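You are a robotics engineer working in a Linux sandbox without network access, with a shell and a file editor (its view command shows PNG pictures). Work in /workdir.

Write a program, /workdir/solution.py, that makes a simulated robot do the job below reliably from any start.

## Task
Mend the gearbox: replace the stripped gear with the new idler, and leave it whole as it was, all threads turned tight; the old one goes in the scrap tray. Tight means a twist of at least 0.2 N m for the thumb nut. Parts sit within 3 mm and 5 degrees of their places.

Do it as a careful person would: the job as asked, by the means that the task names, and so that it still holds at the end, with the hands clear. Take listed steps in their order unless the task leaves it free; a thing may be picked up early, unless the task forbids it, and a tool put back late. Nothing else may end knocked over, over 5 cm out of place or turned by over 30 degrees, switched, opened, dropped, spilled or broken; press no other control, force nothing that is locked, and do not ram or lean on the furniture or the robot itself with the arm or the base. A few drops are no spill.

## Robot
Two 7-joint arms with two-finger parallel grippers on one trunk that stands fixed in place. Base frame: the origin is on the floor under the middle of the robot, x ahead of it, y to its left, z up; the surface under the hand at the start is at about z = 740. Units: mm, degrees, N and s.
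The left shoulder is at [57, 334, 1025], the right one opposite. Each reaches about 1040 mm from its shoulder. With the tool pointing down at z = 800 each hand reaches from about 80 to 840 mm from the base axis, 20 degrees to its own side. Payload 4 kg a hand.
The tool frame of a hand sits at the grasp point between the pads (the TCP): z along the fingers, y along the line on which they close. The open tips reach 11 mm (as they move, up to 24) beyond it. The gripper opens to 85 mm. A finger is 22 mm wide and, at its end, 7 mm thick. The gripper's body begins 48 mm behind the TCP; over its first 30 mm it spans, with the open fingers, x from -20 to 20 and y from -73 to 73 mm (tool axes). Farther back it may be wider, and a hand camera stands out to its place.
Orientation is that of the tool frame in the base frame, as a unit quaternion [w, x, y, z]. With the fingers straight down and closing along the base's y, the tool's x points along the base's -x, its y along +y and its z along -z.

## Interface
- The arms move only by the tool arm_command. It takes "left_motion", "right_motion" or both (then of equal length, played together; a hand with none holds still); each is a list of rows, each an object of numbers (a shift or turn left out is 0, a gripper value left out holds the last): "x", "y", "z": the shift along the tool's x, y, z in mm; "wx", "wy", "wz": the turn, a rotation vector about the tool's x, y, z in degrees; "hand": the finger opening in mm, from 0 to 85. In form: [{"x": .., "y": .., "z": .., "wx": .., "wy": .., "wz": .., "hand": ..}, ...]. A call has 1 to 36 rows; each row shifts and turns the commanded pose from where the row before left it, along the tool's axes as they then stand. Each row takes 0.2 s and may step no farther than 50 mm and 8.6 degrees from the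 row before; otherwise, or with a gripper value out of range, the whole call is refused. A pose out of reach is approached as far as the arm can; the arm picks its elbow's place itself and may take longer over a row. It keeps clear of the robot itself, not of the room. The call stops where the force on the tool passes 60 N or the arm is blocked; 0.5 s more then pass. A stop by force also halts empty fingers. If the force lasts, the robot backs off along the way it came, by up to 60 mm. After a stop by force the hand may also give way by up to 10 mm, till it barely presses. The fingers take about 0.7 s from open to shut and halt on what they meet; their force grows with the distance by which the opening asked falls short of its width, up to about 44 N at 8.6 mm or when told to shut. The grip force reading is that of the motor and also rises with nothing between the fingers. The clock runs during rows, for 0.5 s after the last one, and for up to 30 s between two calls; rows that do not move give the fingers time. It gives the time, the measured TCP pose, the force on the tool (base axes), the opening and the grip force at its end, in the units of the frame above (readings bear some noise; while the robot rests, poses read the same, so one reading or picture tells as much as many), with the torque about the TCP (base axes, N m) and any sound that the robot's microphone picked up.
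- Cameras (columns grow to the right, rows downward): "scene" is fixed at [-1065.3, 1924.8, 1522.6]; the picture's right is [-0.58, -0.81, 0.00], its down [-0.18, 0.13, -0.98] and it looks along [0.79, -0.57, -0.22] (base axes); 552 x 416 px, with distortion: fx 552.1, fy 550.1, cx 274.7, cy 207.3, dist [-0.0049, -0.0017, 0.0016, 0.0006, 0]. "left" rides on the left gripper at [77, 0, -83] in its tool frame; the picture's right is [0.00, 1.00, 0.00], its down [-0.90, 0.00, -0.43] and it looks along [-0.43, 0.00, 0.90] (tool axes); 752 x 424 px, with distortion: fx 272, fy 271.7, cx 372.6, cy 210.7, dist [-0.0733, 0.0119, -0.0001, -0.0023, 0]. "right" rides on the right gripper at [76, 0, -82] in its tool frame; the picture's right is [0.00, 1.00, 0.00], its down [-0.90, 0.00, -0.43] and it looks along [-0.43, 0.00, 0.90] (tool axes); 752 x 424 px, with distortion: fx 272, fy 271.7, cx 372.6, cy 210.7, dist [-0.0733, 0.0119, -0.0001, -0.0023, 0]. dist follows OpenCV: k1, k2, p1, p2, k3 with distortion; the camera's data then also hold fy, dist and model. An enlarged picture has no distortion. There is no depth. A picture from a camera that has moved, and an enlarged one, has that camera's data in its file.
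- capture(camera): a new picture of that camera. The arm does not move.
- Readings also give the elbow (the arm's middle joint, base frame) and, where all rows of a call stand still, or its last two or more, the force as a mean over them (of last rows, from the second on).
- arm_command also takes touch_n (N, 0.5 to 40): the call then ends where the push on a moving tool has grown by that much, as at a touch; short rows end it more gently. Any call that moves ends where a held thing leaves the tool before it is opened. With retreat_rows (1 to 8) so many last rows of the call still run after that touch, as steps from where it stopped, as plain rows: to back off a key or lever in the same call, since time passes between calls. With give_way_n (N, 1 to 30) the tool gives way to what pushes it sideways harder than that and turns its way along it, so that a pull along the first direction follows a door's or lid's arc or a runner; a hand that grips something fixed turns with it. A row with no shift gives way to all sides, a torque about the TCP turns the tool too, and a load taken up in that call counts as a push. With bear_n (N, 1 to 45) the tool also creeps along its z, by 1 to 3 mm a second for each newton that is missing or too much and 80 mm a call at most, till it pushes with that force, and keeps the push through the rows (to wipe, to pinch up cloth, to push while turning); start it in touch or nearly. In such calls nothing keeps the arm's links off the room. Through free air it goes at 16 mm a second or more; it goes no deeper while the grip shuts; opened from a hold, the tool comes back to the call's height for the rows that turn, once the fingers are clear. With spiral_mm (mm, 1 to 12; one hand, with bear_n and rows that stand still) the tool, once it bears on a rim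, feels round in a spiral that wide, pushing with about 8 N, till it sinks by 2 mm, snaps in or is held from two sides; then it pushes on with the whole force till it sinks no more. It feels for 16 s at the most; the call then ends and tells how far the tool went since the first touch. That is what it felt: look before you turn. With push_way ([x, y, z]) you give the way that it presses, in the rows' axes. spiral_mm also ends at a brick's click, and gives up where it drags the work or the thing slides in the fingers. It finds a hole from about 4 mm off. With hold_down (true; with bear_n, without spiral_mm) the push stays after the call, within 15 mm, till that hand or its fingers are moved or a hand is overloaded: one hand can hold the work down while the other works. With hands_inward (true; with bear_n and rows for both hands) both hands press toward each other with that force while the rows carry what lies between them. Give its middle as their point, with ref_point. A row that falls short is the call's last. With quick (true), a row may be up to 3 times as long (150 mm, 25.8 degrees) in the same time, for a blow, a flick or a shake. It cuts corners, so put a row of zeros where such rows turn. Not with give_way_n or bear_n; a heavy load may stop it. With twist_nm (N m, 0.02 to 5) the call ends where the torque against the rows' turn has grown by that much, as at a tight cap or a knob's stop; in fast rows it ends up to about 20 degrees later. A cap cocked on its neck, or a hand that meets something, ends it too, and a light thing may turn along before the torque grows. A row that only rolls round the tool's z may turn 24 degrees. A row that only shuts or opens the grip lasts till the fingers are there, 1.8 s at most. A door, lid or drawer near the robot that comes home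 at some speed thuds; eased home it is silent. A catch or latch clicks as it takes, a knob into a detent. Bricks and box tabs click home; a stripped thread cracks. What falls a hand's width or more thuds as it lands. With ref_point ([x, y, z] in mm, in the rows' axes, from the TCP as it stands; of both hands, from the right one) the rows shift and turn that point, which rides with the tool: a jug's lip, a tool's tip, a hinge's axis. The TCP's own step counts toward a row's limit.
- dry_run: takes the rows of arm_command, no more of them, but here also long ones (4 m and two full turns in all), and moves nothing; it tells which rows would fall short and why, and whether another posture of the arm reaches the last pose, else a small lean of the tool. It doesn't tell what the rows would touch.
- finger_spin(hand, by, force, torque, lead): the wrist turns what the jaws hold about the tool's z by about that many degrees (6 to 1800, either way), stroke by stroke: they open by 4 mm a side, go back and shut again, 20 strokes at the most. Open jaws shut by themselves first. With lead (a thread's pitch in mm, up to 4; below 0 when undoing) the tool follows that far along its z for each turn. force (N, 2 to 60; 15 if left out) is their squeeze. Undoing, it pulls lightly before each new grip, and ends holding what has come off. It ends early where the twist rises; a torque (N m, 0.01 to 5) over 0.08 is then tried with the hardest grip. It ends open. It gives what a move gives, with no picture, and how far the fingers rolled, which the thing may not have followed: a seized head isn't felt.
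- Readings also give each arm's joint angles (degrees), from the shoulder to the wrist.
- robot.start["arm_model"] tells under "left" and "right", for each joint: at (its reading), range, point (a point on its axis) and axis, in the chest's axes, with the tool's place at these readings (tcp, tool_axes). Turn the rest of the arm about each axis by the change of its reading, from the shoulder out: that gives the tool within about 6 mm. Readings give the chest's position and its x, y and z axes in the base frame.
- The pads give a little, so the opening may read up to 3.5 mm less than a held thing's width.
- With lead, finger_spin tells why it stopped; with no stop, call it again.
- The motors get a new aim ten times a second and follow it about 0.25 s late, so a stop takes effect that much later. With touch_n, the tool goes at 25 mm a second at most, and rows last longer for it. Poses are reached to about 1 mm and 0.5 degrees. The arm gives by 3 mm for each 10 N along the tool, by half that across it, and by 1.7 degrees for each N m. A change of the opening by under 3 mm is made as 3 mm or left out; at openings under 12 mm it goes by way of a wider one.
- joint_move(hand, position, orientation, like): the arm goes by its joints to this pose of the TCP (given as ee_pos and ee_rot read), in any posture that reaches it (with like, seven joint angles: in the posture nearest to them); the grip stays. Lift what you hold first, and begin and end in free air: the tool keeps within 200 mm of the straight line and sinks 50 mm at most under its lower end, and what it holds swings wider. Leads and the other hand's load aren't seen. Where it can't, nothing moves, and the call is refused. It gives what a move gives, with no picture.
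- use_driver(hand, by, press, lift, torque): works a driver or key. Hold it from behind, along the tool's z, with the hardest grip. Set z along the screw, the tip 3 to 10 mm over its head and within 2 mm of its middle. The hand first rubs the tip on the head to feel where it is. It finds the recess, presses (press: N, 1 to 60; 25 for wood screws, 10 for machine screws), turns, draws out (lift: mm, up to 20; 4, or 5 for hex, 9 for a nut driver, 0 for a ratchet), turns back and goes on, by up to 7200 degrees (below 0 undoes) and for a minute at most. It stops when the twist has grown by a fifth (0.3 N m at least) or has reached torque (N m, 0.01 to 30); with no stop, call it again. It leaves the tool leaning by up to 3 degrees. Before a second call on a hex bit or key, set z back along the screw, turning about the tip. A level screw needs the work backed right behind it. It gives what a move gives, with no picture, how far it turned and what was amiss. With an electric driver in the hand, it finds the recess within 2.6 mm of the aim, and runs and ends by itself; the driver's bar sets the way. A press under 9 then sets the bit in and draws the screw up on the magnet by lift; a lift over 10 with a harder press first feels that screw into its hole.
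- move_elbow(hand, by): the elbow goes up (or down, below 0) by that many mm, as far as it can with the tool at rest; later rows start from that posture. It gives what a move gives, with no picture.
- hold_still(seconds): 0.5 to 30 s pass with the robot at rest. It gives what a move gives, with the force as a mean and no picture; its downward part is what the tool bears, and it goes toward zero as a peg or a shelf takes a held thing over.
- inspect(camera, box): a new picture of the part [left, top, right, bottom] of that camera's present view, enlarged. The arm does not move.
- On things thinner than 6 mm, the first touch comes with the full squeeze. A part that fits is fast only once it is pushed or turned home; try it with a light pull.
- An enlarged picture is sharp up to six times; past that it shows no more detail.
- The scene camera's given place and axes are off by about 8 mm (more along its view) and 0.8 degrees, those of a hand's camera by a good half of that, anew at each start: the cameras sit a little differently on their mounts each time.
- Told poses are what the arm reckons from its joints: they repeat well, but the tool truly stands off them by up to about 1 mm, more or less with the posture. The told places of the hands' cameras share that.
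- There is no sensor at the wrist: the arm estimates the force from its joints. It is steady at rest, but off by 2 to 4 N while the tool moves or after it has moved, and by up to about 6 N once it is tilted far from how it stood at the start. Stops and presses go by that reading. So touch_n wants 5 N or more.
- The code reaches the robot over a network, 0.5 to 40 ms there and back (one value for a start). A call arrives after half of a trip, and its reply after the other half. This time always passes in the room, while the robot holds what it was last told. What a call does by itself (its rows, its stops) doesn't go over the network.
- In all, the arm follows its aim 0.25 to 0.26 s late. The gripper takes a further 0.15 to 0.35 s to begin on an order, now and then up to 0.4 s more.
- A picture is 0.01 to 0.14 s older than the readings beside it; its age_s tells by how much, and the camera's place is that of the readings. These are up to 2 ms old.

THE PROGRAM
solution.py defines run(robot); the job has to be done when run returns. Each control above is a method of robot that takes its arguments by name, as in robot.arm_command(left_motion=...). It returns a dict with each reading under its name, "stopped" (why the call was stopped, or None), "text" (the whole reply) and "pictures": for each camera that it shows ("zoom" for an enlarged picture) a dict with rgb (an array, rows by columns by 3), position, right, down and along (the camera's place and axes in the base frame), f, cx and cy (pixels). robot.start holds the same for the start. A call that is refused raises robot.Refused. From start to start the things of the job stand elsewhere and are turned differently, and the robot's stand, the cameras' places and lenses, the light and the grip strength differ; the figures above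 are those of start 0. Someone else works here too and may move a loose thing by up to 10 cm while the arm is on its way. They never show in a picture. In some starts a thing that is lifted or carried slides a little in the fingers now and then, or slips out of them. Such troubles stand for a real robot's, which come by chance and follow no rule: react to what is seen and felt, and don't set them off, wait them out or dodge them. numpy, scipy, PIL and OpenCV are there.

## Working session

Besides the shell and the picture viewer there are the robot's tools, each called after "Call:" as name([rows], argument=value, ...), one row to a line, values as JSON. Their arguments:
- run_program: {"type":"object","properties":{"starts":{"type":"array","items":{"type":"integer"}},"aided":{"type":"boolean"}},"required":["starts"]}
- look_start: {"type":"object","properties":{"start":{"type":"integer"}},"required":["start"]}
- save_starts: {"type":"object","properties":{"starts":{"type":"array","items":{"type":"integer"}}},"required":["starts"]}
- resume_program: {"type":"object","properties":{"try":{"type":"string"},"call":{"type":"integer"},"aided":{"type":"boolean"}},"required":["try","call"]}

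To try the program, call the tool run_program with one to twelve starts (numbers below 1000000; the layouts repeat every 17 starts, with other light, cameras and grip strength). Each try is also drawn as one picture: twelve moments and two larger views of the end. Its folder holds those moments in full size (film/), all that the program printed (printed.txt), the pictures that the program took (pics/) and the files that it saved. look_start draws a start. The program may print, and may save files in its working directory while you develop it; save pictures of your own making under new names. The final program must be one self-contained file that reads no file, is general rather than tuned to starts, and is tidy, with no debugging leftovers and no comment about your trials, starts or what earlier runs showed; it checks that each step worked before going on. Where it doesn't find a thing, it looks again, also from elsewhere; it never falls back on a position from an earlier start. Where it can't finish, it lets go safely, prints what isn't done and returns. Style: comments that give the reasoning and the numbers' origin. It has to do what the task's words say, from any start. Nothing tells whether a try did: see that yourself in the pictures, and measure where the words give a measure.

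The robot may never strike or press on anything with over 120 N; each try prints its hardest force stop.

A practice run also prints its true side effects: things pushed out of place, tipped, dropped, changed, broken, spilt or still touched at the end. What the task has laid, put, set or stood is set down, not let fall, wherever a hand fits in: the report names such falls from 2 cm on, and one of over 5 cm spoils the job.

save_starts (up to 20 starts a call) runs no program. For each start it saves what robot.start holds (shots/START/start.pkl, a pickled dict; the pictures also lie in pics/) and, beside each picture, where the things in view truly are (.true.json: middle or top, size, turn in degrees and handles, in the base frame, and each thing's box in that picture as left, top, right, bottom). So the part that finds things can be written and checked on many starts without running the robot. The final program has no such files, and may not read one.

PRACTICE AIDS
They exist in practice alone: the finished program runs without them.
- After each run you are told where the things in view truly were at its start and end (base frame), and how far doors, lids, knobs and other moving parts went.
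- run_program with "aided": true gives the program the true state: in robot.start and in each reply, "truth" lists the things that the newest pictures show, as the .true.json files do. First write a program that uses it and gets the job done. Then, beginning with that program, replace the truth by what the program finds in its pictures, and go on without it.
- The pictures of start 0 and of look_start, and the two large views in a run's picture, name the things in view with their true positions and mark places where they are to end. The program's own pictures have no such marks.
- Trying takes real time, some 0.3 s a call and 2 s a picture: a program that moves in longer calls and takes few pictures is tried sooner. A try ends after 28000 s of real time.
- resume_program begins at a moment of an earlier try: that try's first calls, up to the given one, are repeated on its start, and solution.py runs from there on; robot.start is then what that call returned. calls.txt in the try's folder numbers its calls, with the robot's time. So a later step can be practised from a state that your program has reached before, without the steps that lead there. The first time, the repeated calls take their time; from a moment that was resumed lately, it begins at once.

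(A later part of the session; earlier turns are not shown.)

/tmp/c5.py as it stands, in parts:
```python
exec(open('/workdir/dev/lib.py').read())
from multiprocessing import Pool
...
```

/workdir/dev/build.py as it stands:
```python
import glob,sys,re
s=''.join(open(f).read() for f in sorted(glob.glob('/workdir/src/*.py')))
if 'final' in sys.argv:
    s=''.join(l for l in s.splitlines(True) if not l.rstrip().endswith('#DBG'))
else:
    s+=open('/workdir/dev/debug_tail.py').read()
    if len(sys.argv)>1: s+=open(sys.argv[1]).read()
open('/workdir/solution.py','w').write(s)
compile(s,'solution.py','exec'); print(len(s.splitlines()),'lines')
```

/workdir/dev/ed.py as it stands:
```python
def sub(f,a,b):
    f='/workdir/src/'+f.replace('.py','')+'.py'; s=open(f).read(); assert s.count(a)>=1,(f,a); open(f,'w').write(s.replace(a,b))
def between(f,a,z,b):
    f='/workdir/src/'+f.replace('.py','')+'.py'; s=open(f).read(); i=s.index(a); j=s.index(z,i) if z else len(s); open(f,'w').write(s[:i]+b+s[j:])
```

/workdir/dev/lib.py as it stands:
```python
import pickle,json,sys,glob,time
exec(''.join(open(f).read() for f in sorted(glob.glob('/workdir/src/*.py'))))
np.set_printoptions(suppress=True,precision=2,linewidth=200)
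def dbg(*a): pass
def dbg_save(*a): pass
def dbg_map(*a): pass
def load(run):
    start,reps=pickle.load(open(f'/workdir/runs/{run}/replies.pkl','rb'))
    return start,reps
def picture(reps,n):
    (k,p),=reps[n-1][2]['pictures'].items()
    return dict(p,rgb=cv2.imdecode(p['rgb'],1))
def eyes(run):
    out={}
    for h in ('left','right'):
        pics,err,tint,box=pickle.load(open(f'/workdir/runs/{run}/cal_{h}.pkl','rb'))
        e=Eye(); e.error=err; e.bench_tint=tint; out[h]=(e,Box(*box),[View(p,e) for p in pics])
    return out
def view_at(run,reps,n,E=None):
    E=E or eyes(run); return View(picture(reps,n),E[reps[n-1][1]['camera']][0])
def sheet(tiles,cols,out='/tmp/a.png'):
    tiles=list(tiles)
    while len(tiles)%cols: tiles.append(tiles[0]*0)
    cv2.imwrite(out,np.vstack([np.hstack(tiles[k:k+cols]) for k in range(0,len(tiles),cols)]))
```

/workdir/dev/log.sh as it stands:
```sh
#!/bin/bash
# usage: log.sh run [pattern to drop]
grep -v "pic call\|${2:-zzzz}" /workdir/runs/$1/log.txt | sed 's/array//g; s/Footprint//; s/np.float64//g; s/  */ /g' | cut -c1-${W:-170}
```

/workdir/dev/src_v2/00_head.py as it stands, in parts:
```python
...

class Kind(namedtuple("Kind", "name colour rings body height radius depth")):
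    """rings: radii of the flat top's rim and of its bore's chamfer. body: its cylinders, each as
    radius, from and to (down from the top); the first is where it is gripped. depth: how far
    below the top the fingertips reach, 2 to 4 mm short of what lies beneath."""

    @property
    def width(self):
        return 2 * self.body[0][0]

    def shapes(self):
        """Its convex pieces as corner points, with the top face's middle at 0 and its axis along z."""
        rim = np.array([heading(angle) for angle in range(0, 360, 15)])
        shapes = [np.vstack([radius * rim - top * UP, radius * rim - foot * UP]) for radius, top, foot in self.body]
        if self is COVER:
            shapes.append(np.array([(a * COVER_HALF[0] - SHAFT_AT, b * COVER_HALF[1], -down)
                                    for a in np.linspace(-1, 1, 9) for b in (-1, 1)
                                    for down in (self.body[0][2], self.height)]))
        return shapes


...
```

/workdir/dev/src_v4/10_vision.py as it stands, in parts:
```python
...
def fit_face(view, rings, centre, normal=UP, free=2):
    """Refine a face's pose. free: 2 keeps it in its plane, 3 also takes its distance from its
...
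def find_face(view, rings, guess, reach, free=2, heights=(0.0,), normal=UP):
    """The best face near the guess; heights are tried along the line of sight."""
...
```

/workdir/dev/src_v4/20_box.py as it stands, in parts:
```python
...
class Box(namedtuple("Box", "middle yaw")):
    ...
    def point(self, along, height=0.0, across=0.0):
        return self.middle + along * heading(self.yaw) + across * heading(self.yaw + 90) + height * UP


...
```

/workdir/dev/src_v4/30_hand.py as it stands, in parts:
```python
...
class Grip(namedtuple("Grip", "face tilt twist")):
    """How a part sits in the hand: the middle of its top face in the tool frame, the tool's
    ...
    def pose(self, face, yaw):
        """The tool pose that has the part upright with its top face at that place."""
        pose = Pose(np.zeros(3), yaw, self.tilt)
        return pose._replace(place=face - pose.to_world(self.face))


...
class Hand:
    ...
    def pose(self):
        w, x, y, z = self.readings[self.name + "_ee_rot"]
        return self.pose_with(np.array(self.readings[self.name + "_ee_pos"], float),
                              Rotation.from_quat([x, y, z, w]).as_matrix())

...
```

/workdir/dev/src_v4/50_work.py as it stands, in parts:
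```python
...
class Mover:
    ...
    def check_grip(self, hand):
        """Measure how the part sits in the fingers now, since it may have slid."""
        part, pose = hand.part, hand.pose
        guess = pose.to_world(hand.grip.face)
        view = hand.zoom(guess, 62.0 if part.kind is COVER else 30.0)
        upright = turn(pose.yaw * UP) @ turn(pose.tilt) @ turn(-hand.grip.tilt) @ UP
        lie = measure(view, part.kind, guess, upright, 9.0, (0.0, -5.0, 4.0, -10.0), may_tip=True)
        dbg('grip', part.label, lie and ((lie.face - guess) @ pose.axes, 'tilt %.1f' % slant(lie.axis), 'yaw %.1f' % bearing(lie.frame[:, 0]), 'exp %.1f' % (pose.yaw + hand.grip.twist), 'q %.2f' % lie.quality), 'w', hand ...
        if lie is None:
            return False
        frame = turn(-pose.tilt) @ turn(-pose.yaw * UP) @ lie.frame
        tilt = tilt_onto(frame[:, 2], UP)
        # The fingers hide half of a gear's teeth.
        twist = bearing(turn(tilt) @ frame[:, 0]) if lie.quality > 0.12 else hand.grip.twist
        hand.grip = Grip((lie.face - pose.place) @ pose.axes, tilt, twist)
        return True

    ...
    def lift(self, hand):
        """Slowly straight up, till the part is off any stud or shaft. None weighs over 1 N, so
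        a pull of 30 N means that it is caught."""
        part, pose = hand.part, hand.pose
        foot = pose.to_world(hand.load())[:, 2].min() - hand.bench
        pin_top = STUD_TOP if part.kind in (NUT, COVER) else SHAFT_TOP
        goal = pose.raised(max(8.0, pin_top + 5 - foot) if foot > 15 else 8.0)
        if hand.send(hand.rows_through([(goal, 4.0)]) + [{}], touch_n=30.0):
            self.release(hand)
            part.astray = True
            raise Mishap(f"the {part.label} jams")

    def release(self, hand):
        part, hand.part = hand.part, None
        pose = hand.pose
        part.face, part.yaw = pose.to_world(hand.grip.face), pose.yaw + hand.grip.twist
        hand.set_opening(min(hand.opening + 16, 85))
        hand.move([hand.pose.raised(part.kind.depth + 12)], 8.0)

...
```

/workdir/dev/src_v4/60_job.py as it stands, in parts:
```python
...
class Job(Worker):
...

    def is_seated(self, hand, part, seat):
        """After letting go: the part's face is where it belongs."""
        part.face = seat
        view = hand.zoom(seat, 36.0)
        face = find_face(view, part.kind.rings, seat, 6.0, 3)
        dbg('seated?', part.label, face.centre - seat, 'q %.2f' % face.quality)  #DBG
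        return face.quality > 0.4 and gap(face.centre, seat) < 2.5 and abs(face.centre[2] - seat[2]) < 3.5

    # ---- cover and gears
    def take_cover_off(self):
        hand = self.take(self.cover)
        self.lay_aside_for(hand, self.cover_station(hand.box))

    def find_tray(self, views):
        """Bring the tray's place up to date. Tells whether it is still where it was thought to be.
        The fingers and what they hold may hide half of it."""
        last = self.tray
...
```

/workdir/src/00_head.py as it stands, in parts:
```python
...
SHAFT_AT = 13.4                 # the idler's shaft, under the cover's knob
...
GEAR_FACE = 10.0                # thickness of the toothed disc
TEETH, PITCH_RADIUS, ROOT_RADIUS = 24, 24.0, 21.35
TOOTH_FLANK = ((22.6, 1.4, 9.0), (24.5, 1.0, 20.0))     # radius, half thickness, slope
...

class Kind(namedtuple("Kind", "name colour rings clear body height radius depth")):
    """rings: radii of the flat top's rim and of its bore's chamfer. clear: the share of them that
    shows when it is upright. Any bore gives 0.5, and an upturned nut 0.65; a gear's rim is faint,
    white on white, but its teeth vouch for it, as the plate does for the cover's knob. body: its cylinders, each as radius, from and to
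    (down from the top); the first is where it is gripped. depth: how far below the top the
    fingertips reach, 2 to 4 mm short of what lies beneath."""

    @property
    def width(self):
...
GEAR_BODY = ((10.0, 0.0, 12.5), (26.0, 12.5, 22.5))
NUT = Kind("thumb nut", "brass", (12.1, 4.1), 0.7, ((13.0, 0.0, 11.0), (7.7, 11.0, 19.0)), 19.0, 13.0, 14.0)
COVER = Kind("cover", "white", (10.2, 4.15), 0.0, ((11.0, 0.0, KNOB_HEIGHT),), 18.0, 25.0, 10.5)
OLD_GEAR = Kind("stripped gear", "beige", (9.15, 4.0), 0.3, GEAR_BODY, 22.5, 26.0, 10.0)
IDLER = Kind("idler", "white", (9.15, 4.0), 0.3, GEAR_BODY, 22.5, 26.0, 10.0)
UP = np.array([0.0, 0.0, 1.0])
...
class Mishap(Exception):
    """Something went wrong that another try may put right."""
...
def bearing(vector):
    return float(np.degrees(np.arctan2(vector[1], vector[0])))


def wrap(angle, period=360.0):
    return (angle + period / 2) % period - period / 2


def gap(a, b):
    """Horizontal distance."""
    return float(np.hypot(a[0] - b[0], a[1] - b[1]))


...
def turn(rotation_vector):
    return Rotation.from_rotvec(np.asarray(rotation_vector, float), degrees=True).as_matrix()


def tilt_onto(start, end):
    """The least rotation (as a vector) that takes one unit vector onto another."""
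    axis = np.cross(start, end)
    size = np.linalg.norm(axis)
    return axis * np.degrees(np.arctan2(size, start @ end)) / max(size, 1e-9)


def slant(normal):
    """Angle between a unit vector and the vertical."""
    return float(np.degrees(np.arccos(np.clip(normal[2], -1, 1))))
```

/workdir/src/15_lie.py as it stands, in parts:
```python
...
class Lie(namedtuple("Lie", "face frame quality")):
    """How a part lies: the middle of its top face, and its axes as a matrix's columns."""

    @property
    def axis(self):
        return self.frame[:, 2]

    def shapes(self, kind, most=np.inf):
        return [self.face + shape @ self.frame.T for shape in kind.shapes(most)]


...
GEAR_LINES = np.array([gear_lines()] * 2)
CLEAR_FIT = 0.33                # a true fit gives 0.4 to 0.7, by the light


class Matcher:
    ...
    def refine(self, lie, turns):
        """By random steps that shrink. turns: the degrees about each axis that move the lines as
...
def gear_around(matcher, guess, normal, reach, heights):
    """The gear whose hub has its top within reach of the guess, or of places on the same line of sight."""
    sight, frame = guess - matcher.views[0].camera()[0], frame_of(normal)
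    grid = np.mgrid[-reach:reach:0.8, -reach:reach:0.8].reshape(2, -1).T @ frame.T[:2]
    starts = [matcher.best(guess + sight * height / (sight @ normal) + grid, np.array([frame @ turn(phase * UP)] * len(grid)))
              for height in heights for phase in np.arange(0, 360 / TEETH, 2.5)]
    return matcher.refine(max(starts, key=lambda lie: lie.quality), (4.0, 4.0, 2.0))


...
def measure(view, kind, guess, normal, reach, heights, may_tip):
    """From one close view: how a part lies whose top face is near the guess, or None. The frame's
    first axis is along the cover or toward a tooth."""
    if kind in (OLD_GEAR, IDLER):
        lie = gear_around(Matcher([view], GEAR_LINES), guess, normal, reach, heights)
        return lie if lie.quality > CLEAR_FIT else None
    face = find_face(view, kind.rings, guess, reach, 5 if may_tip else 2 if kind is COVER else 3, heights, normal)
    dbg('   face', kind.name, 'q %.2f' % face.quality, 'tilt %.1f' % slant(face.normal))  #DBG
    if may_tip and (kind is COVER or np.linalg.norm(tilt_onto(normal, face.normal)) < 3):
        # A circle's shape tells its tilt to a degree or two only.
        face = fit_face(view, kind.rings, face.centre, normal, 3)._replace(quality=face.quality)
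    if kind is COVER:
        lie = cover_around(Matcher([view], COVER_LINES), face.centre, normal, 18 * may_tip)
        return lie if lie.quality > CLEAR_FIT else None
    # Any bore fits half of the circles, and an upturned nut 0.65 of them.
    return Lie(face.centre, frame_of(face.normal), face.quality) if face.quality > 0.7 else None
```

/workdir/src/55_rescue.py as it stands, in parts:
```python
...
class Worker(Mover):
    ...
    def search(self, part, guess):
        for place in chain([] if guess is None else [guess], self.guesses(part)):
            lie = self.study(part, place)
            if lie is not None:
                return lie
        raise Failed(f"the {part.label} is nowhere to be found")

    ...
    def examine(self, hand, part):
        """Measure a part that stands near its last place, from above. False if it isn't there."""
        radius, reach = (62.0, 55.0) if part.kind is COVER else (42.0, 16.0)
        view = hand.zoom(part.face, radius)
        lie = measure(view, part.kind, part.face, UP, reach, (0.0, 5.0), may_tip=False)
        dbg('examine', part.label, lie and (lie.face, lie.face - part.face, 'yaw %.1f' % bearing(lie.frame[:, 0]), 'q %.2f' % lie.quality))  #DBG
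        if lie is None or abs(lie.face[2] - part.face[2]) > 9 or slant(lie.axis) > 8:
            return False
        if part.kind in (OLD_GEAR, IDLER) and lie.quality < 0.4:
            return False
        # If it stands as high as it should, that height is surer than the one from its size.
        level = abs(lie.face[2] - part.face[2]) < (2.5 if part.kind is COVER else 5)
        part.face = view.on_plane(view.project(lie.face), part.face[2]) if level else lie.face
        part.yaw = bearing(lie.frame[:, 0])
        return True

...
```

```bash
cd /workdir; python3 - <<'E'
exec(open('dev/ed.py').read())
sub('00_head','24, 24.0, 21.35','24, 24.0, 21.5')
sub('15_lie','''    return matcher.refine(max(starts, key=lambda lie: lie.quality), (4.0, 4.0, 2.0))
''','''    level = matcher.refine(max(starts, key=lambda lie: lie.quality), (0.0, 0.0, 2.0))
    tipped = matcher.refine(level, (4.0, 4.0, 2.0))
    return tipped if np.linalg.norm(tilt_onto(normal, tipped.axis)) > TILT_DOUBT else level
''')
sub('15_lie','''CLEAR_FIT = 0.33                # a true fit gives 0.4 to 0.7, by the light
''','''CLEAR_FIT = 0.33                # a true fit gives 0.4 to 0.8, by the light
TILT_DOUBT = 3.0                # a round part's shape tells its tilt to a degree or two only
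''')
sub('15_lie','''face.normal)) < 3):
        # A circle's shape tells its tilt to a degree or two only.
''','''face.normal)) < TILT_DOUBT):
''')
between('00_head','class Kind(','    @property\n    def width','''class Kind(namedtuple("Kind", "name colour rings body height radius depth")):
    """rings: radii of the flat top's rim and of its bore's chamfer. body: its cylinders, each as
    radius, from and to (down from the top); the first is where it is gripped. depth: how far
    below the top the fingertips reach, 2 to 4 mm short of what lies beneath."""

''')
sub('00_head','(12.1, 4.1), 0.7, ','(12.1, 4.1), ')
sub('00_head','(10.2, 4.15), 0.0, ','(10.2, 4.15), ')
sub('00_head','(9.15, 4.0), 0.3, ','(9.15, 4.0), ')
sub('50_work','''        # The fingers hide half of a gear's teeth.
        twist = bearing(turn(tilt) @ frame[:, 0]) if lie.quality > 0.12 else hand.grip.twist
        hand.grip = Grip((lie.face - pose.place) @ pose.axes, tilt, twist)
''','''        hand.grip = Grip((lie.face - pose.place) @ pose.axes, tilt, bearing(turn(tilt) @ frame[:, 0]))
''')
sub('55_rescue','''        if part.kind in (OLD_GEAR, IDLER) and lie.quality < 0.4:
            return False
''','')
between('60_job','    def is_seated','    # ---- cover and gears','''    def leave_seated(self, hand, seat):
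        """Let go, and see that the part stays where it belongs."""
        part = hand.part
        self.release(hand)
        part.face = seat
        if not (self.examine(hand, part) and gap(part.face, seat) < 2.5 and abs(part.face[2] - seat[2]) < 3.5):
            raise Mishap(f"the {part.label} is not on its seat")

''')
sub('60_job','''        self.release(hand)
        if not self.is_seated(hand, self.idler, seat):
            raise Mishap("the idler is not on its seat")
''','''        self.leave_seated(hand, seat)
''')
sub('60_job','''        self.release(hand)
        if not self.is_seated(hand, self.cover, station.face):
            raise Mishap("the cover is not on its seat")
''','''        self.leave_seated(hand, station.face)
''')
E
cat > /tmp/t5.py <<'E'
exec(open('/workdir/dev/lib.py').read())
import re
from multiprocessing import Pool
cv2.setNumThreads(1)
def pose_at(reps,n,h):
    for name,kw,r in reps[:n][::-1]:
        if h+'_ee_pos' in r:
            w,x,y,z=r[h+'_ee_rot']; return np.array(r[h+'_ee_pos']),Rotation.from_quat([x,y,z,w]).as_matrix()
def job(run):
    out=[]
    try: start,reps=load(run); E=eyes(run)
    except Exception: return out
    cnt={}
    for l in open(f'/workdir/runs/{run}/log.txt'):
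        m=re.search(r'pic call (\d+)',l)
        if m: n=int(m[1])
        for key in ('grip idler','grip cover','seated? cover','examine cover'):
            if key in l and cnt.get(key,0)<1 and 'None' not in l:
                cnt[key]=1; v=view_at(run,reps,n,E); h=reps[n-1][1]['camera']; box=E[h][1]; kind=IDLER if 'idler' in key else COVER
                t=time.time()
                if key.startswith('grip'):
                    p,R=pose_at(reps,n,h); guess=p-14*UP; 
                    lie=measure(v,kind,guess,UP,9.,(0.,-5.,4.,-10.),True)
                    f=find_face(v,kind.rings,guess,9,5,(0.,-5.,4.,-10.)); ref=fit_face(v,kind.rings,f.centre,UP,3).centre
                else:
                    ref=box.point(SHAFT_AT,68); lie=measure(v,kind,ref,UP,55.,(0.,5.),False)
                out.append((key,f'{run:12} {key:12} '+(f'{(lie.face-ref).round(1)} t{slant(lie.axis):.1f} yaw {wrap(bearing(lie.frame[:,0])-box.yaw):.1f} q{lie.quality:.2f}' if lie else 'None')+' %.1fs'%(time.time()-t)))
    return out
runs=[d.split('/')[-1] for p in sys.argv[1:] for d in sorted(glob.glob(f'/workdir/runs/{p}'))]
with Pool(2) as p: res=sum(p.map(job,runs),[])
for k,s in sorted(res): print(re.sub(' +',' ',s))
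E
OMP_NUM_THREADS=1 python3 /tmp/t5.py '021_*' 013_start3 014_start11; python3 - <<'E'
exec(open('/workdir/dev/ed.py').read())
between('10_vision','def tooth_phase',None,'')
E
tail -5 src/10_vision.py; head -5 src/15_lie.py; head -30 /tmp/c5.py
```

```text
013_start3 examine cover [0.4 0.1 0.8] t0.4 yaw 0.0 q0.63 0.3s
014_start11 examine cover [-0.2 0.3 0.6] t0.6 yaw -0.1 q0.65 0.3s
021_start1 examine cover [0.1 0.1 0.2] t0.3 yaw -0.0 q0.62 0.3s
021_start18 examine cover [ 0.7 1. -0.2] t0.7 yaw -0.1 q0.61 0.3s
021_start19 examine cover [-0.2 -0.2 0.4] t0.3 yaw 0.1 q0.45 0.3s
021_start20 examine cover [ 0.3 0.2 -0.7] t1.7 yaw 0.1 q0.60 0.3s
021_start21 examine cover [ 0.2 0.3 -0. ] t0.3 yaw -0.1 q0.60 0.3s
021_start23 examine cover [-0.1 0.5 -0.4] t0.3 yaw 0.1 q0.60 0.3s
021_start5 examine cover [ 0.5 0.7 -0.2] t0.8 yaw -0.2 q0.67 0.3s
021_start7 examine cover [0.4 0.5 0.2] t0.2 yaw -0.0 q0.65 0.3s
013_start3 grip cover [ 0.3 -0.1 -0.4] t0.7 yaw 0.1 q0.53 1.0s
014_start11 grip cover [0. 0.1 0.1] t0.6 yaw -0.0 q0.54 0.9s
021_start1 grip cover [ 0.6 0. -0.6] t0.4 yaw -4.5 q0.51 1.2s
021_start18 grip cover [ 0.2 -0. -0.3] t0.1 yaw 0.1 q0.53 1.0s
021_start19 grip cover [ 0.3 -0. -0.3] t0.1 yaw -0.0 q0.53 1.2s
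021_start20 grip cover [ 0.1 0. -0.2] t0.7 yaw 0.0 q0.53 1.1s
021_start21 grip cover [ 0.4 0.1 -0.6] t0.1 yaw 0.0 q0.50 1.1s
021_start23 grip cover [ 0.4 0.2 -0.5] t0.4 yaw -0.1 q0.52 1.3s
021_start5 grip cover [ 0.2 0. -0.1] t0.2 yaw 0.5 q0.53 1.2s
021_start7 grip cover [ 0.6 -0. -0.7] t0.5 yaw -0.5 q0.49 1.2s
013_start3 grip idler [ 0.2 -0.1 -0.5] t0.0 yaw -82.0 q0.50 0.6s
014_start11 grip idler [-0.1 -0. -0.2] t0.0 yaw -82.2 q0.52 0.6s
021_start1 grip idler [-0.4 0. 0.2] t0.0 yaw -82.9 q0.49 0.7s
021_start18 grip idler [ 0.3 0.1 -0.7] t0.0 yaw -82.4 q0.51 0.6s
021_start19 grip idler [-0.2 0.1 0.1] t0.0 yaw -83.4 q0.44 0.7s
021_start20 grip idler [-0.1 0.1 -0.2] t0.0 yaw -82.6 q0.50 0.6s
021_start21 grip idler [-0.2 0.1 -0.1] t0.0 yaw -82.4 q0.49 0.6s
021_start23 grip idler [-0. 0. -0.3] t0.0 yaw -83.2 q0.49 0.6s
021_start5 grip idler [-0.3 -0.1 0.1] t0.0 yaw -82.8 q0.52 0.6s
021_start7 grip idler [-0.2 -0. -0.1] t0.0 yaw -82.6 q0.48 0.6s
013_start3 seated? cover [ 0.5 -0.2 1. ] t0.3 yaw -0.2 q0.55 0.4s
014_start11 seated? cover [ 0.3 -0.1 0.6] t0.4 yaw -0.3 q0.55 0.4s
021_start1 seated? cover [0.3 0.1 0.4] t0.5 yaw -0.2 q0.55 0.4s
021_start18 seated? cover [ 0.3 -0. 0.9] t0.1 yaw 0.1 q0.54 0.4s
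021_start19 seated? cover [0.2 0.7 0.8] t0.3 yaw -0.0 q0.40 0.4s
021_start20 seated? cover [ 0.2 -0.2 0.9] t0.3 yaw -0.2 q0.53 0.4s
021_start21 seated? cover [0.4 0.6 0.8] t0.5 yaw 0.1 q0.51 0.4s
021_start23 seated? cover [0.5 0.3 0.3] t0.4 yaw -0.3 q0.51 0.4s
021_start5 seated? cover [1.2 0.3 0.4] t0.2 yaw -0.3 q0.56 0.4s
021_start7 seated? cover [0.7 0.6 0.5] t0.1 yaw 0.1 q0.54 0.4s
    starts.sort(key=lambda start: -start[1])
    faces = [fit_face(view, rings, centre, normal, free) for centre, _ in starts[:2]]
    return max(faces, key=lambda face: face.quality)


# ---------------------------------------------------------------------------- fallen parts
class Lie(namedtuple("Lie", "face frame quality")):
    """How a part lies: the middle of its top face, and its axes as a matrix's columns."""

    @property
exec(open('/workdir/dev/lib.py').read())
from multiprocessing import Pool
cv2.setNumThreads(1)
cases=[('022_start2',5),('022_start7',6),('022_start7',2),('020_start2',0),('020_start2',2),('020_start3',0),('020_start3',1),('020_start7',0),('020_start7',1),('020_start7',2),('020_start7',4),('020_start8',0),('020_start8',1),('020_start8',2),('020_start8',4),('021_start19',0),('021_start23',0),('021_start23',1)]
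def job(c):
    l=pickle.load(open(f'/workdir/runs/{c[0]}/lies.pkl','rb'))[c[1]]
    e=Eye(); e.error=l['err']; e.bench_tint=l['tint']
    V=[View(dict(p,rgb=cv2.imdecode(p['rgb'],1)),e) for p in l['pics']]
    B=Box(*l['box']); t0=time.process_time()
    lies=[find_cover(V,l['guess'],l['bench'],[B.point(-37,49.5),B.point(50,40)]+[w[:24].mean(0) for w in l['wipe'][::2]])]; t=l['truth']; lie=lies[0]
    mid=lie.face-lie.axis*9-SHAFT_AT*lie.frame[:,0]
    def brass(lie):
        ring=lie.face+(np.array([5.3*heading(a) for a in range(0,360,20)])+[-BUSH_BACK,0,-11.5])@lie.frame.T
        return [float(v.sample(v.colours()['brass'].astype(np.float32),ring[None]).mean()) for v in V]
    return f"{c} slant {slant(lie.axis):.0f} yaw {bearing(lie.frame[:,0]):.0f} q {np.round([x.quality for x in lies[:6]],2)} {(mid-t['centre']).round(1) if t else mid.round()} {(t['tilt'],t['yaw']) if t else ''} {time.process_time()-t0:.0f}s"
with Pool(2) as p:
    for r in p.map(job,cases): print(r)
```

```bash
cd /workdir; OMP_NUM_THREADS=1 python3 /tmp/c5.py; python3 dev/build.py
```

```text
('022_start2', 5) slant 130 yaw 65 q [0.16] [270.3 153.9 775.4] (0, 3.0) 18s
('022_start7', 6) slant 178 yaw 99 q [0.62] [0.  0.4 0.3] (178, -81.0) 17s
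('022_start7', 2) slant 44 yaw 90 q [0.41] [ 0.2 -0.5  0.6] (44, -90.0) 17s
('020_start2', 0) slant 1 yaw 90 q [0.53] [-0.7 -1.  -1.5] (0, -90.0) 18s
('020_start2', 2) slant 173 yaw 124 q [0.63] [-0.9 -1.  -1.5] (173, -56.0) 18s
('020_start3', 0) slant 1 yaw 93 q [0.6] [-0.3  0.9  0.1] (0, -87.0) 18s
('020_start3', 1) slant 3 yaw 85 q [0.62] [0.2 0.9 0.4] (3, -95.0) 16s
('020_start7', 0) slant 0 yaw 90 q [0.61] [-0.5  0.1  0.3] (0, -90.0) 17s
('020_start7', 1) slant 51 yaw 90 q [0.39] [-0.7  0.8 -0.4] (53, -90.0) 17s
('020_start7', 2) slant 150 yaw -4 q [0.15] [  42.8 -133.7   42. ] (5, -87.0) 19s
('020_start7', 4) slant 137 yaw 36 q [0.1] [  94.4 -128.4   82.4] (5, -87.0) 18s
('020_start8', 0) slant 58 yaw -0 q [0.46] [0.7 0.5 0.2] (58, 180.0) 18s
('020_start8', 1) slant 58 yaw -0 q [0.4] [0.6 0.4 0. ] (58, 180.0) 16s
('020_start8', 2) slant 57 yaw 0 q [0.4] [0.5 0.2 0.5] (58, 180.0) 16s
('020_start8', 4) slant 57 yaw 0 q [0.4] [1.1 0.1 0.5] (57, 180.0) 16s
('021_start19', 0) slant 0 yaw 90 q [0.53] [630.  65. 800.]  16s
('021_start23', 0) slant 0 yaw 91 q [0.52] [703.  16. 749.]  16s
('021_start23', 1) slant 1 yaw 89 q [0.48] [744.  16. 749.]  16s
2233 lines
```

Call:
run_program(starts=[108,117,111,104,110,100])

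```text
start 108: the program ran to its end; ended at 216 s after 86 calls; force stops 0; side effects: none; picture: runs/024_start108/film.png
truly, at the start (base frame, mm): output gear middle [630.0, 28.0, 778.0], turned -90.0 degrees; idler middle [537.0, 92.0, 751.0], turned -56.0 degrees; gearbox cover middle [630.0, 65.0, 799.0], turned -90.0 degrees; thumb nut middle [630.0, 149.0, 805.0], turned -90.0 degrees; thumb nut middle [630.0, -19.0, 805.0], turned -90.0 degrees; stripped gear middle [630.0, 78.0, 778.0], turned -83.0 degrees; steer scrap top [640.0, -155.0, 744.0], turned -90.0 degrees; drive shoe middle [570.0, 435.0, 759.0], turned -90.0 degrees; sampler barrel middle [655.0, 405.0, 780.0], turned -90.0 degrees; scrap tray middle [640.0, -155.0, 752.0], turned -90.0 degrees
truly, at the end (base frame, mm): output gear middle [630.0, 28.0, 778.0], turned -90.0 degrees; idler middle [537.0, 92.0, 751.0], turned -56.0 degrees; gearbox cover middle [630.0, 65.0, 799.0], turned -90.0 degrees; thumb nut middle [104.0, 132.0, 57.0], turned -137.0 degrees; thumb nut middle [630.0, -19.0, 805.0], turned -90.0 degrees; stripped gear middle [630.0, 78.0, 778.0], turned -83.0 degrees; steer scrap top [640.0, -155.0, 744.0], turned -90.0 degrees; drive shoe middle [570.0, 435.0, 759.0], turned -90.0 degrees; sampler barrel middle [655.0, 405.0, 780.0], turned -90.0 degrees
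Trying again: the thumb nut slipped out of the fingers.
Stopped: the thumb nut 1 is nowhere to be found. Not done: take the first thumb nut off; take the second thumb nut off; take the cover off; put the stripped gear in the scrap tray; fit the new idler; put the cover back; screw the first thumb nut tight; screw the second thumb nut tight; check the result and take the hands away.
time 216.1 calls 86 cpu 15

start 117: the program ran to its end; ended at 965 s after 369 calls; force stops 0; side effects: none; picture: runs/024_start117/film.png
truly, at the start (base frame, mm): output gear middle [578.0, -30.0, 778.0], turned -180.0 degrees; idler middle [676.0, 44.0, 751.0], turned -18.0 degrees; gearbox cover middle [615.0, -30.0, 799.0], turned -180.0 degrees; thumb nut middle [699.0, -30.0, 805.0], turned -180.0 degrees; thumb nut middle [531.0, -30.0, 805.0], turned -180.0 degrees; stripped gear middle [629.0, -30.0, 778.0], turned -172.0 degrees; steer scrap top [395.0, -40.0, 744.0], turned -180.0 degrees; leaflet middle [560.0, -338.0, 873.0], turned 171.0 degrees; scrap tray middle [395.0, -40.0, 752.0], turned -180.0 degrees
truly, at the end (base frame, mm): output gear middle [578.0, -30.0, 778.0], turned -180.0 degrees; idler middle [628.0, -30.0, 778.0], turned -23.0 degrees; gearbox cover middle [615.0, -29.0, 799.0], turned -180.0 degrees; thumb nut middle [699.0, -30.0, 805.0], turned -47.0 degrees; thumb nut middle [531.0, -30.0, 805.0], turned 22.0 degrees; stripped gear middle [383.0, -41.0, 755.0], turned -173.0 degrees; steer scrap top [395.0, -40.0, 744.0], turned -180.0 degrees; leaflet middle [560.0, -338.0, 873.0], turned 171.0 degrees
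Trying again: the thumb nut slipped out of the fingers.
Trying again: the thumb nut slipped out of the fingers.
Done: the new idler is in, the gearbox is closed and tight, the stripped gear is in the tray.
time 964.9 calls 369 cpu 40

start 111: the program ran to its end; ended at 697 s after 264 calls; force stops 0; side effects: none; picture: runs/024_start111/film.png
truly, at the start (base frame, mm): output gear middle [630.0, -122.0, 778.0], turned -90.0 degrees; idler middle [741.0, 28.0, 751.0], turned -137.0 degrees; gearbox cover middle [630.0, -85.0, 799.0], turned -90.0 degrees; thumb nut middle [630.0, -1.0, 805.0], turned -90.0 degrees; thumb nut middle [630.0, -169.0, 805.0], turned -90.0 degrees; stripped gear middle [630.0, -72.0, 778.0], turned -83.0 degrees; steer scrap top [640.0, -305.0, 744.0], turned -90.0 degrees; scrap tray middle [640.0, -305.0, 752.0], turned -90.0 degrees; drive shoe middle [570.0, 285.0, 759.0], turned -90.0 degrees; sampler barrel middle [655.0, 255.0, 780.0], turned -90.0 degrees
truly, at the end (base frame, mm): output gear middle [630.0, -122.0, 778.0], turned -90.0 degrees; idler middle [630.0, -71.0, 778.0], turned -143.0 degrees; gearbox cover middle [630.0, -85.0, 799.0], turned -90.0 degrees; thumb nut middle [630.0, -1.0, 805.0], turned 124.0 degrees; thumb nut middle [630.0, -169.0, 805.0], turned 110.0 degrees; stripped gear middle [641.0, -308.0, 755.0], turned -82.0 degrees; steer scrap top [640.0, -305.0, 744.0], turned -90.0 degrees; drive shoe middle [570.0, 285.0, 759.0], turned -90.0 degrees; scrap tray middle [640.0, -305.0, 752.0], turned -90.0 degrees; sampler barrel middle [655.0, 255.0, 780.0], turned -90.0 degrees
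Done: the new idler is in, the gearbox is closed and tight, the stripped gear is in the tray.
time 696.6 calls 264 cpu 21

start 104: the program ran to its end; ended at 767 s after 347 calls; force stops 0; side effects: none; picture: runs/024_start104/film.png
truly, at the start (base frame, mm): output gear middle [630.0, 28.0, 778.0], turned -90.0 degrees; idler middle [545.0, 8.0, 751.0], turned -57.0 degrees; gearbox cover middle [630.0, 65.0, 799.0], turned -90.0 degrees; thumb nut middle [630.0, 149.0, 805.0], turned -90.0 degrees; thumb nut middle [630.0, -19.0, 805.0], turned -90.0 degrees; stripped gear middle [630.0, 78.0, 778.0], turned -83.0 degrees; steer scrap top [640.0, -155.0, 744.0], turned -90.0 degrees; scrap tray middle [640.0, -155.0, 752.0], turned -90.0 degrees; drive shoe middle [570.0, 435.0, 759.0], turned -90.0 degrees; sampler barrel middle [655.0, 405.0, 780.0], turned -90.0 degrees; leaflet middle [796.0, 142.0, 873.0], turned -87.0 degrees
truly, at the end (base frame, mm): output gear middle [630.0, 28.0, 778.0], turned -90.0 degrees; idler middle [630.0, 79.0, 778.0], turned -52.0 degrees; gearbox cover middle [630.0, 65.0, 799.0], turned -90.0 degrees; thumb nut middle [630.0, 149.0, 805.0], turned 0.0 degrees; thumb nut middle [630.0, -19.0, 805.0], turned 3.0 degrees; stripped gear middle [637.0, -155.0, 755.0], turned -83.0 degrees; steer scrap top [640.0, -155.0, 744.0], turned -90.0 degrees; drive shoe middle [570.0, 435.0, 759.0], turned -90.0 degrees; sampler barrel middle [655.0, 405.0, 780.0], turned -90.0 degrees
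Done: the new idler is in, the gearbox is closed and tight, the stripped gear is in the tray.
time 767.0 calls 347 cpu 23

start 110: the program ran to its end; ended at 704 s after 268 calls; force stops 0; side effects: none; picture: runs/024_start110/film.png
truly, at the start (base frame, mm): output gear middle [578.0, 70.0, 778.0], turned -180.0 degrees; idler middle [837.0, 10.0, 751.0], turned 63.0 degrees; gearbox cover middle [615.0, 70.0, 799.0], turned -180.0 degrees; thumb nut middle [699.0, 70.0, 805.0], turned -180.0 degrees; thumb nut middle [531.0, 70.0, 805.0], turned -180.0 degrees; stripped gear middle [628.0, 70.0, 778.0], turned -172.0 degrees; steer scrap top [611.0, -28.0, 744.0], turned -167.0 degrees; leaflet middle [624.0, -259.0, 873.0], turned 178.0 degrees; scrap tray middle [611.0, -28.0, 752.0], turned -167.0 degrees
truly, at the end (base frame, mm): output gear middle [578.0, 70.0, 778.0], turned -180.0 degrees; idler middle [629.0, 70.0, 778.0], turned 172.0 degrees; gearbox cover middle [615.0, 70.0, 799.0], turned 180.0 degrees; thumb nut middle [699.0, 70.0, 805.0], turned -145.0 degrees; thumb nut middle [531.0, 70.0, 805.0], turned -159.0 degrees; stripped gear middle [608.0, -28.0, 755.0], turned -172.0 degrees; steer scrap top [611.0, -28.0, 744.0], turned -167.0 degrees; leaflet middle [624.0, -259.0, 873.0], turned 178.0 degrees
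Done: the new idler is in, the gearbox is closed and tight, the stripped gear is in the tray.
time 704.1 calls 268 cpu 22

start 100: the program ran to its end; ended at 710 s after 263 calls; force stops 0; side effects: none; picture: runs/024_start100/film.png
truly, at the start (base frame, mm): output gear middle [578.0, -30.0, 778.0], turned -180.0 degrees; idler middle [676.0, 44.0, 751.0], turned -18.0 degrees; gearbox cover middle [615.0, -30.0, 799.0], turned -180.0 degrees; thumb nut middle [699.0, -30.0, 805.0], turned -180.0 degrees; thumb nut middle [531.0, -30.0, 805.0], turned -180.0 degrees; stripped gear middle [629.0, -30.0, 778.0], turned -172.0 degrees; steer scrap top [395.0, -40.0, 744.0], turned -180.0 degrees; leaflet middle [560.0, -338.0, 873.0], turned 171.0 degrees; scrap tray middle [395.0, -40.0, 752.0], turned -180.0 degrees
truly, at the end (base frame, mm): output gear middle [578.0, -30.0, 778.0], turned -180.0 degrees; idler middle [628.0, -29.0, 778.0], turned -23.0 degrees; gearbox cover middle [615.0, -30.0, 799.0], turned -180.0 degrees; thumb nut middle [699.0, -30.0, 805.0], turned 36.0 degrees; thumb nut middle [531.0, -30.0, 805.0], turned 20.0 degrees; stripped gear middle [384.0, -45.0, 755.0], turned -173.0 degrees; steer scrap top [395.0, -40.0, 744.0], turned -180.0 degrees; leaflet middle [560.0, -338.0, 873.0], turned 171.0 degrees
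Done: the new idler is in, the gearbox is closed and tight, the stripped gear is in the tray.
time 709.8 calls 263 cpu 22
```

```bash
cd /workdir; W=200 dev/log.sh 024_start108 "stroke\|   face" | sed -n '/first thumb nut off/,$p' | grep -v "travel left .*off 0\.\|File\|\^\|~" | head -30; grep -n "travel" runs/024_start108/log.txt | tail -14 | cut -c1-170; python3 - <<'E'
exec(open('/workdir/dev/lib.py').read())
start,reps=load('024_start108')
for k,(name,kw,r) in enumerate(reps):
    if name=='arm_command' and 150<r['time']<185:
        h='left' if 'left_motion' in kw else 'right'
        print(k+1,r['time'],h,len(kw[h+'_motion']),r[h+'_ee_pos'],r[h+'_grip_width'],r['stopped'],[x for x in r['text'].split('\n') if 'sound' in x.lower() or 'heard' in x.lower()])
E
```

```text
 53 ===== take the first thumb nut off
 67 nut rise 0.80 by size [-0.77 0.28 1.24] q 1.00
 162 pull 4.0
 165 call 65 ['stopped in row 5 (left hand): the held thing left the tool; the commanded pose is now the measured one']
 165 MISHAP the thumb nut slipped out of the fingers
 172 call 66 ['heard: thud, thud, thud']
 177 travel left [565.18 183.73 930. ] yaw 184 [ 0. -0. 0.] top 848 stretch 572 bend 65 [-28. 70. 2.] off 1.2 
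 177 candidates thumb nut 1 [(0.2, ([640., 0.])), (0.11, ([640., 0.]))]
 180 travel left [645.08 14.41 855. ] yaw 251 [ 0. -0. 0.] top 848 stretch 684 bend 76 [-45. 84. -81.] off 1.8 
 184 travel left [647.55 -12.66 855. ] yaw 120 [ 0. -0. 0.] top 848 stretch 699 bend 80 [-29. 82. 41.] off 1.3 
 188 sides [(121, 0.15, 0.0), (69, 0.13, 0.0)]
 188 LIE 0 thumb nut 1 [630.2 -20.4 811.4] slant 121 az 111 q 0.15 
 197 travel left [ 585.4 69.04 1040. ] yaw 173 [ 0. -0. 0.] top 848 stretch 674 bend 91 [-30. 95. -4.] off 1.2 
 197 candidates thumb nut 1 [(0.02, ([628., 25.])), (-0.44, ([1170., 290.])), (-0.51, ([1208., 295.])), (-0.57, ([1170., 290.])), (-0.73, ([1208., 295.]))]
 200 travel left [632.24 39.53 855. ] yaw 253 [ 0. -0. 0.] top 848 stretch 661 bend 71 [-47. 81. -77.] off 1.3 
 208 travel left [612.66 27.5 855. ] yaw -9 [ 0. -0. 0.] top 848 stretch 650 bend 69 [ -4. 69. 163.] off 1.5 
 208 sides [(98, -0.01, 0.01), (82, -0.03, 0.0)]
 208 LIE 1 thumb nut 1 [618.9 60.6 754.8] slant 90 az 111 q -0.01 
 208 Traceback (most recent call last):
 job.persist(step)
 return step()
 ("take the first thumb nut off", lambda: self.take_nut_off(first)),
 if self.is_on_stud(nut):
 self.recover(nut)
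 lie = self.search(part, guess)
 raise Failed(f"the {part.label} is nowhere to be found")
<run_path>.Failed: the thumb nut 1 is nowhere to be found

36:  52 travel left [620.82  63.94 870.  ] yaw 254 [ 0. 20.  0.] top 850 stretch 666 bend 78 [-21.  80. -93.] off 0.7 
38:  53 travel left [620.82  63.94 870.  ] yaw 254 [0. 0. 0.] top 850 stretch 644 bend 69 [-32.  74. -81.] off 0.5 
44:  63 travel left [630.07 149.   852.33] yaw 3 [0. 0. 0.] top 848 stretch 617 bend 63 [ 16.  65. 149.] off 0.7 
60: 172 travel left [654.82 191.87 930.  ] yaw 7 [ 0. -0.  0.] top 848 stretch 651 bend 76 [  0.  76. 160.] off 0.5 
62: 177 travel left [565.18 183.73 930.  ] yaw 184 [ 0. -0.  0.] top 848 stretch 572 bend 65 [-28.  70.   2.] off 1.2 
65: 180 travel left [645.08  14.41 855.  ] yaw 251 [ 0. -0.  0.] top 848 stretch 684 bend 76 [-45.  84. -81.] off 1.8 
67: 184 travel left [647.55 -12.66 855.  ] yaw 120 [ 0. -0.  0.] top 848 stretch 699 bend 80 [-29.  82.  41.] off 1.3 
69: 188 travel left [625.22   2.85 855.  ] yaw -10 [ 0. -0.  0.] top 848 stretch 672 bend 73 [ -7.  73. 164.] off 0.5 
73: 192 travel left [ 620.72   86.46 1040.  ] yaw -4 [ 0. -0.  0.] top 848 stretch 696 bend 95 [ -7.  96. 163.] off 0.5 
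75: 197 travel left [ 585.4    69.04 1040.  ] yaw 173 [ 0. -0.  0.] top 848 stretch 674 bend 91 [-30.  95.  -4.] off 1.2 
78: 200 travel left [632.24  39.53 855.  ] yaw 253 [ 0. -0.  0.] top 848 stretch 661 bend 71 [-47.  81. -77.] off 1.3 
80: 204 travel left [635.36  12.52 855.  ] yaw 121 [ 0. -0.  0.] top 848 stretch 676 bend 74 [-27.  77.  43.] off 0.7 
82: 208 travel left [612.66  27.5  855.  ] yaw -9 [ 0. -0.  0.] top 848 stretch 650 bend 69 [ -4.  69. 163.] off 1.5 
107: 216 travel left [ 420.  500. 1070.] yaw 55 [0. 0. 0.] top 848 stretch 534 bend 79 [ -6.  80. 157.] off 0.9 
60 154.8 left 13 [630.6, 149.0, 830.9] 34.5 None []
61 155.8 left 2 [629.1, 149.5, 829.3] 34.5 None []
62 160.7 left 12 [629.5, 149.5, 831.1] 25.6 None []
63 162.0 left 4 [629.4, 149.4, 835.1] 25.6 None []
64 163.2 left 3 [629.4, 148.9, 842.5] 25.6 None []
65 164.6 left 10 [610.0, 187.8, 851.5] 0.0 stopped in row 5 (left hand): the held thing left the tool; the commanded pose is now the measured one []
66 171.9 left 34 [654.8, 191.5, 930.4] 85.2 None ['heard: thud, thud, thud']
68 177.1 left 23 [565.3, 183.6, 931.2] 85.2 None []
70 179.9 left 10 [646.0, 15.1, 853.6] 85.2 None []
72 183.9 left 17 [646.9, -13.0, 856.1] 85.2 None []
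```

View /workdir/runs/024_start108/film.png

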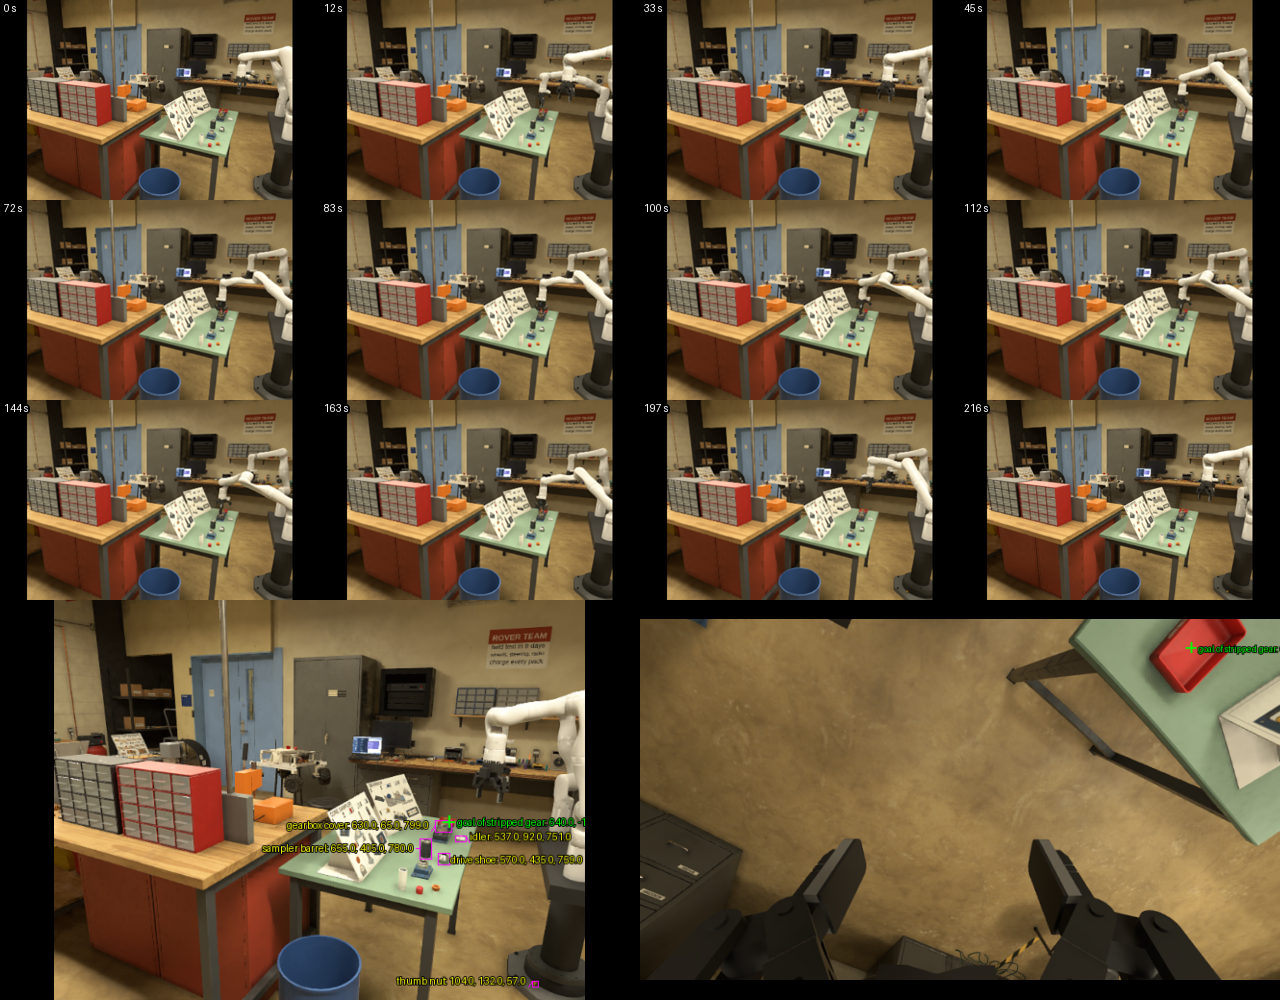

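```bash
cd /workdir; cat dev/drop_nut.py | head -60; cat > /tmp/d1.py <<'E'
import glob,re,numpy as np
np.set_printoptions(suppress=True,precision=0)
out=[]
for f in sorted(glob.glob('/workdir/runs/0*/log.txt')):
    drop=None; last=None
    for l in open(f):
        if 'calibrated' in l: box=[float(x) for x in re.findall(r'-?\d+\.\d*',l.split('Box')[1])[:4]]
        if 'DROPPED' in l: drop=np.array([float(x) for x in re.findall(r'-?\d+\.?\d*',l.split('at')[1])[:3]]); seen=[]
        if drop is not None and ' LIE ' in l:
            q=float(re.search(r'q (-?\d+\.\d+)',l)[1])
            if q>0.33:
                p=np.array([float(x) for x in re.findall(r'-?\d+\.?\d*',l[l.index('['):l.index(']')])])
                out.append((l.split()[3],f.split('/')[3],drop,p-drop,re.search(r'slant (\d+)',l)[1],np.array(box))); drop=None
        if drop is not None and 'nowhere' in l and 'Failed:' in l:
            out.append(('lost',f.split('/')[3],drop,np.array([999,0,0]),'',np.array(box))); drop=None
for o in out:
    if o[0] in('thumb','lost'): print(o[0],o[1],'at',(o[2]-o[5][:3]).round(),'moved',o[3][:2].round(),int(np.hypot(*o[3][:2])),o[4])
E
python3 /tmp/d1.py
```

```text
def drop(job, hand, rng, ends):
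    """Test only: let go of the part somewhere along a carry."""
    a, b = ends
    share = rng.uniform(0, 1.1)
    spot = a + share * (b - a) + np.r_[rng.uniform(-15, 15, 2), 0]
    way = heading(bearing(b - a) + rng.choice([0, 180]))
    pose = hand.grip.pose(at_height(spot, hand.bench + hand.part.kind.height + rng.uniform(35, 80)), hand.pose.yaw)
    job.travel(hand, pose._replace(place=pose.place - 25 * way))
    now = hand.pose
    rows = hand.rows_through([(now._replace(place=now.place + 50 * way + 3 * UP), 13.0)])
    rows[0]['hand'] = hand.opening + 5
    part, hand.part = hand.part, None
    hand.send(rows + [{}] * 6)
    hand.part = part
    dbg('DROPPED at', hand.pose.place)
    try: hand.lose_part()
    except Mishap: pass

def _run(robot):
    job = Job(robot)
    rng = np.random.default_rng(int(abs(robot.start['left_ee_pos'][0]) * 1000 + robot.start['right_ee_pos'][2] * 10))
    job.persist(job.survey)
    along = STUD_AT[rng.integers(2)]
    job.persist(lambda: job.take_nut_off(along))
    nut = job.nuts[along]
    ends = (job.box.point(along), at_height(nut.face, job.box.middle[2]))
    for k in range(5):
        def step():
            hand = job.take(nut)
            dbg('RECOVERED', k)
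            print('ok', k, end='; ')
            if k < 4: drop(job, hand, rng, ends)
            else: job.lay_aside(hand)
        try: job.persist(step)
        except Failed as f:
            print('FAILED', f); dbg('FAILED', f); job.give_up(); return
thumb 017_start18 at [ 83. -72. 116.] moved [ -0. 146.] 146 176
thumb 017_start19 at [ 10. -75. 116.] moved [-25. -84.] 87 168
thumb 017_start20 at [-11. 138.  83.] moved [20. 53.] 57 176
thumb 017_start20 at [ -9. 105.  85.] moved [-20.  62.] 65 63
thumb 017_start21 at [-66. 187.  69.] moved [ 18. -24.] 30 61
thumb 017_start22 at [ 22.  74. 110.] moved [-23.  88.] 90 176
thumb 017_start25 at [-175.    8.  108.] moved [ 41. -10.] 42 63
thumb 017_start25 at [-120.   12.   87.] moved [-50. -86.] 99 172
thumb 018_start18 at [ 82. -73. 115.] moved [ 3. 78.] 78 63
thumb 018_start18 at [ 70. -75.  73.] moved [ 8. 20.] 21 64
thumb 018_start18 at [ 46. -91. 117.] moved [-31.  -1.] 30 0
thumb 018_start18 at [107. -84.  90.] moved [-18.  44.] 47 176
thumb 018_start19 at [ 11. -76. 116.] moved [-11. -54.] 55 168
thumb 018_start19 at [ -97. -197.  102.] moved [14. 60.] 61 180
thumb 018_start19 at [ -11. -101.  110.] moved [ 34. -14.] 36 164
thumb 018_start19 at [ -45. -114.  110.] moved [-4. 35.] 35 87
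thumb 018_start20 at [-21. 140.  83.] moved [-59.   3.] 59 176
thumb 018_start20 at [-12. 107.  86.] moved [-100.  137.] 169 176
thumb 018_start20 at [-17.  95.  79.] moved [-20.  42.] 46 63
thumb 018_start20 at [-67. 175.  99.] moved [-16.  21.] 26 176
thumb 018_start21 at [-67. 187.  69.] moved [ 20. -36.] 41 65
thumb 018_start22 at [ 23.  74. 112.] moved [-102.  126.] 162 176
thumb 018_start22 at [ 13.  58. 117.] moved [-42. 130.] 137 180
thumb 018_start25 at [-175.    8.  107.] moved [35. -7.] 35 61
thumb 018_start25 at [-119.   10.   97.] moved [-19. -37.] 41 176
thumb 018_start25 at [-200.  -10.   93.] moved [ -14. -103.] 104 176
thumb 018_start25 at [-120.   11.   89.] moved [-62.  38.] 72 176
thumb 019_start18 at [ 81. -72. 113.] moved [112. -18.] 113 58
thumb 019_start18 at [ 32. -91.  93.] moved [40.  5.] 39 0
thumb 019_start18 at [ 33. -94.  78.] moved [74.  0.] 74 180
thumb 019_start18 at [ 68. -74.  74.] moved [37.  1.] 36 0
thumb 019_start22 at [ 21.  74. 111.] moved [-20.  38.] 43 90
thumb 019_start22 at [ 13.  57. 117.] moved [-13.  27.] 29 0
thumb 019_start22 at [-25. 148. 116.] moved [ 60. 151.] 162 180
thumb 019_start22 at [-36. 172. 112.] moved [ 80. -58.] 98 166
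thumb 019_start25 at [-175.    7.  108.] moved [15. 24.] 28 180
thumb 019_start25 at [-120.   10.   95.] moved [-1. 74.] 74 0
thumb 019_start25 at [-201.  -10.   92.] moved [ 60. -32.] 68 180
thumb 019_start29 at [-30. 134.  83.] moved [-29. -14.] 31 180
thumb 019_start29 at [ 0. 95. 95.] moved [72. 80.] 107 58
thumb 019_start29 at [-36. 143.  71.] moved [-71.  28.] 76 180
thumb 019_start29 at [-48. 207. 106.] moved [ -6. -62.] 62 90
thumb 019_start32 at [-158.  -66.  111.] moved [  4. -24.] 24 90
thumb 019_start32 at [-118.  -30.   97.] moved [-10. -44.] 44 58
```

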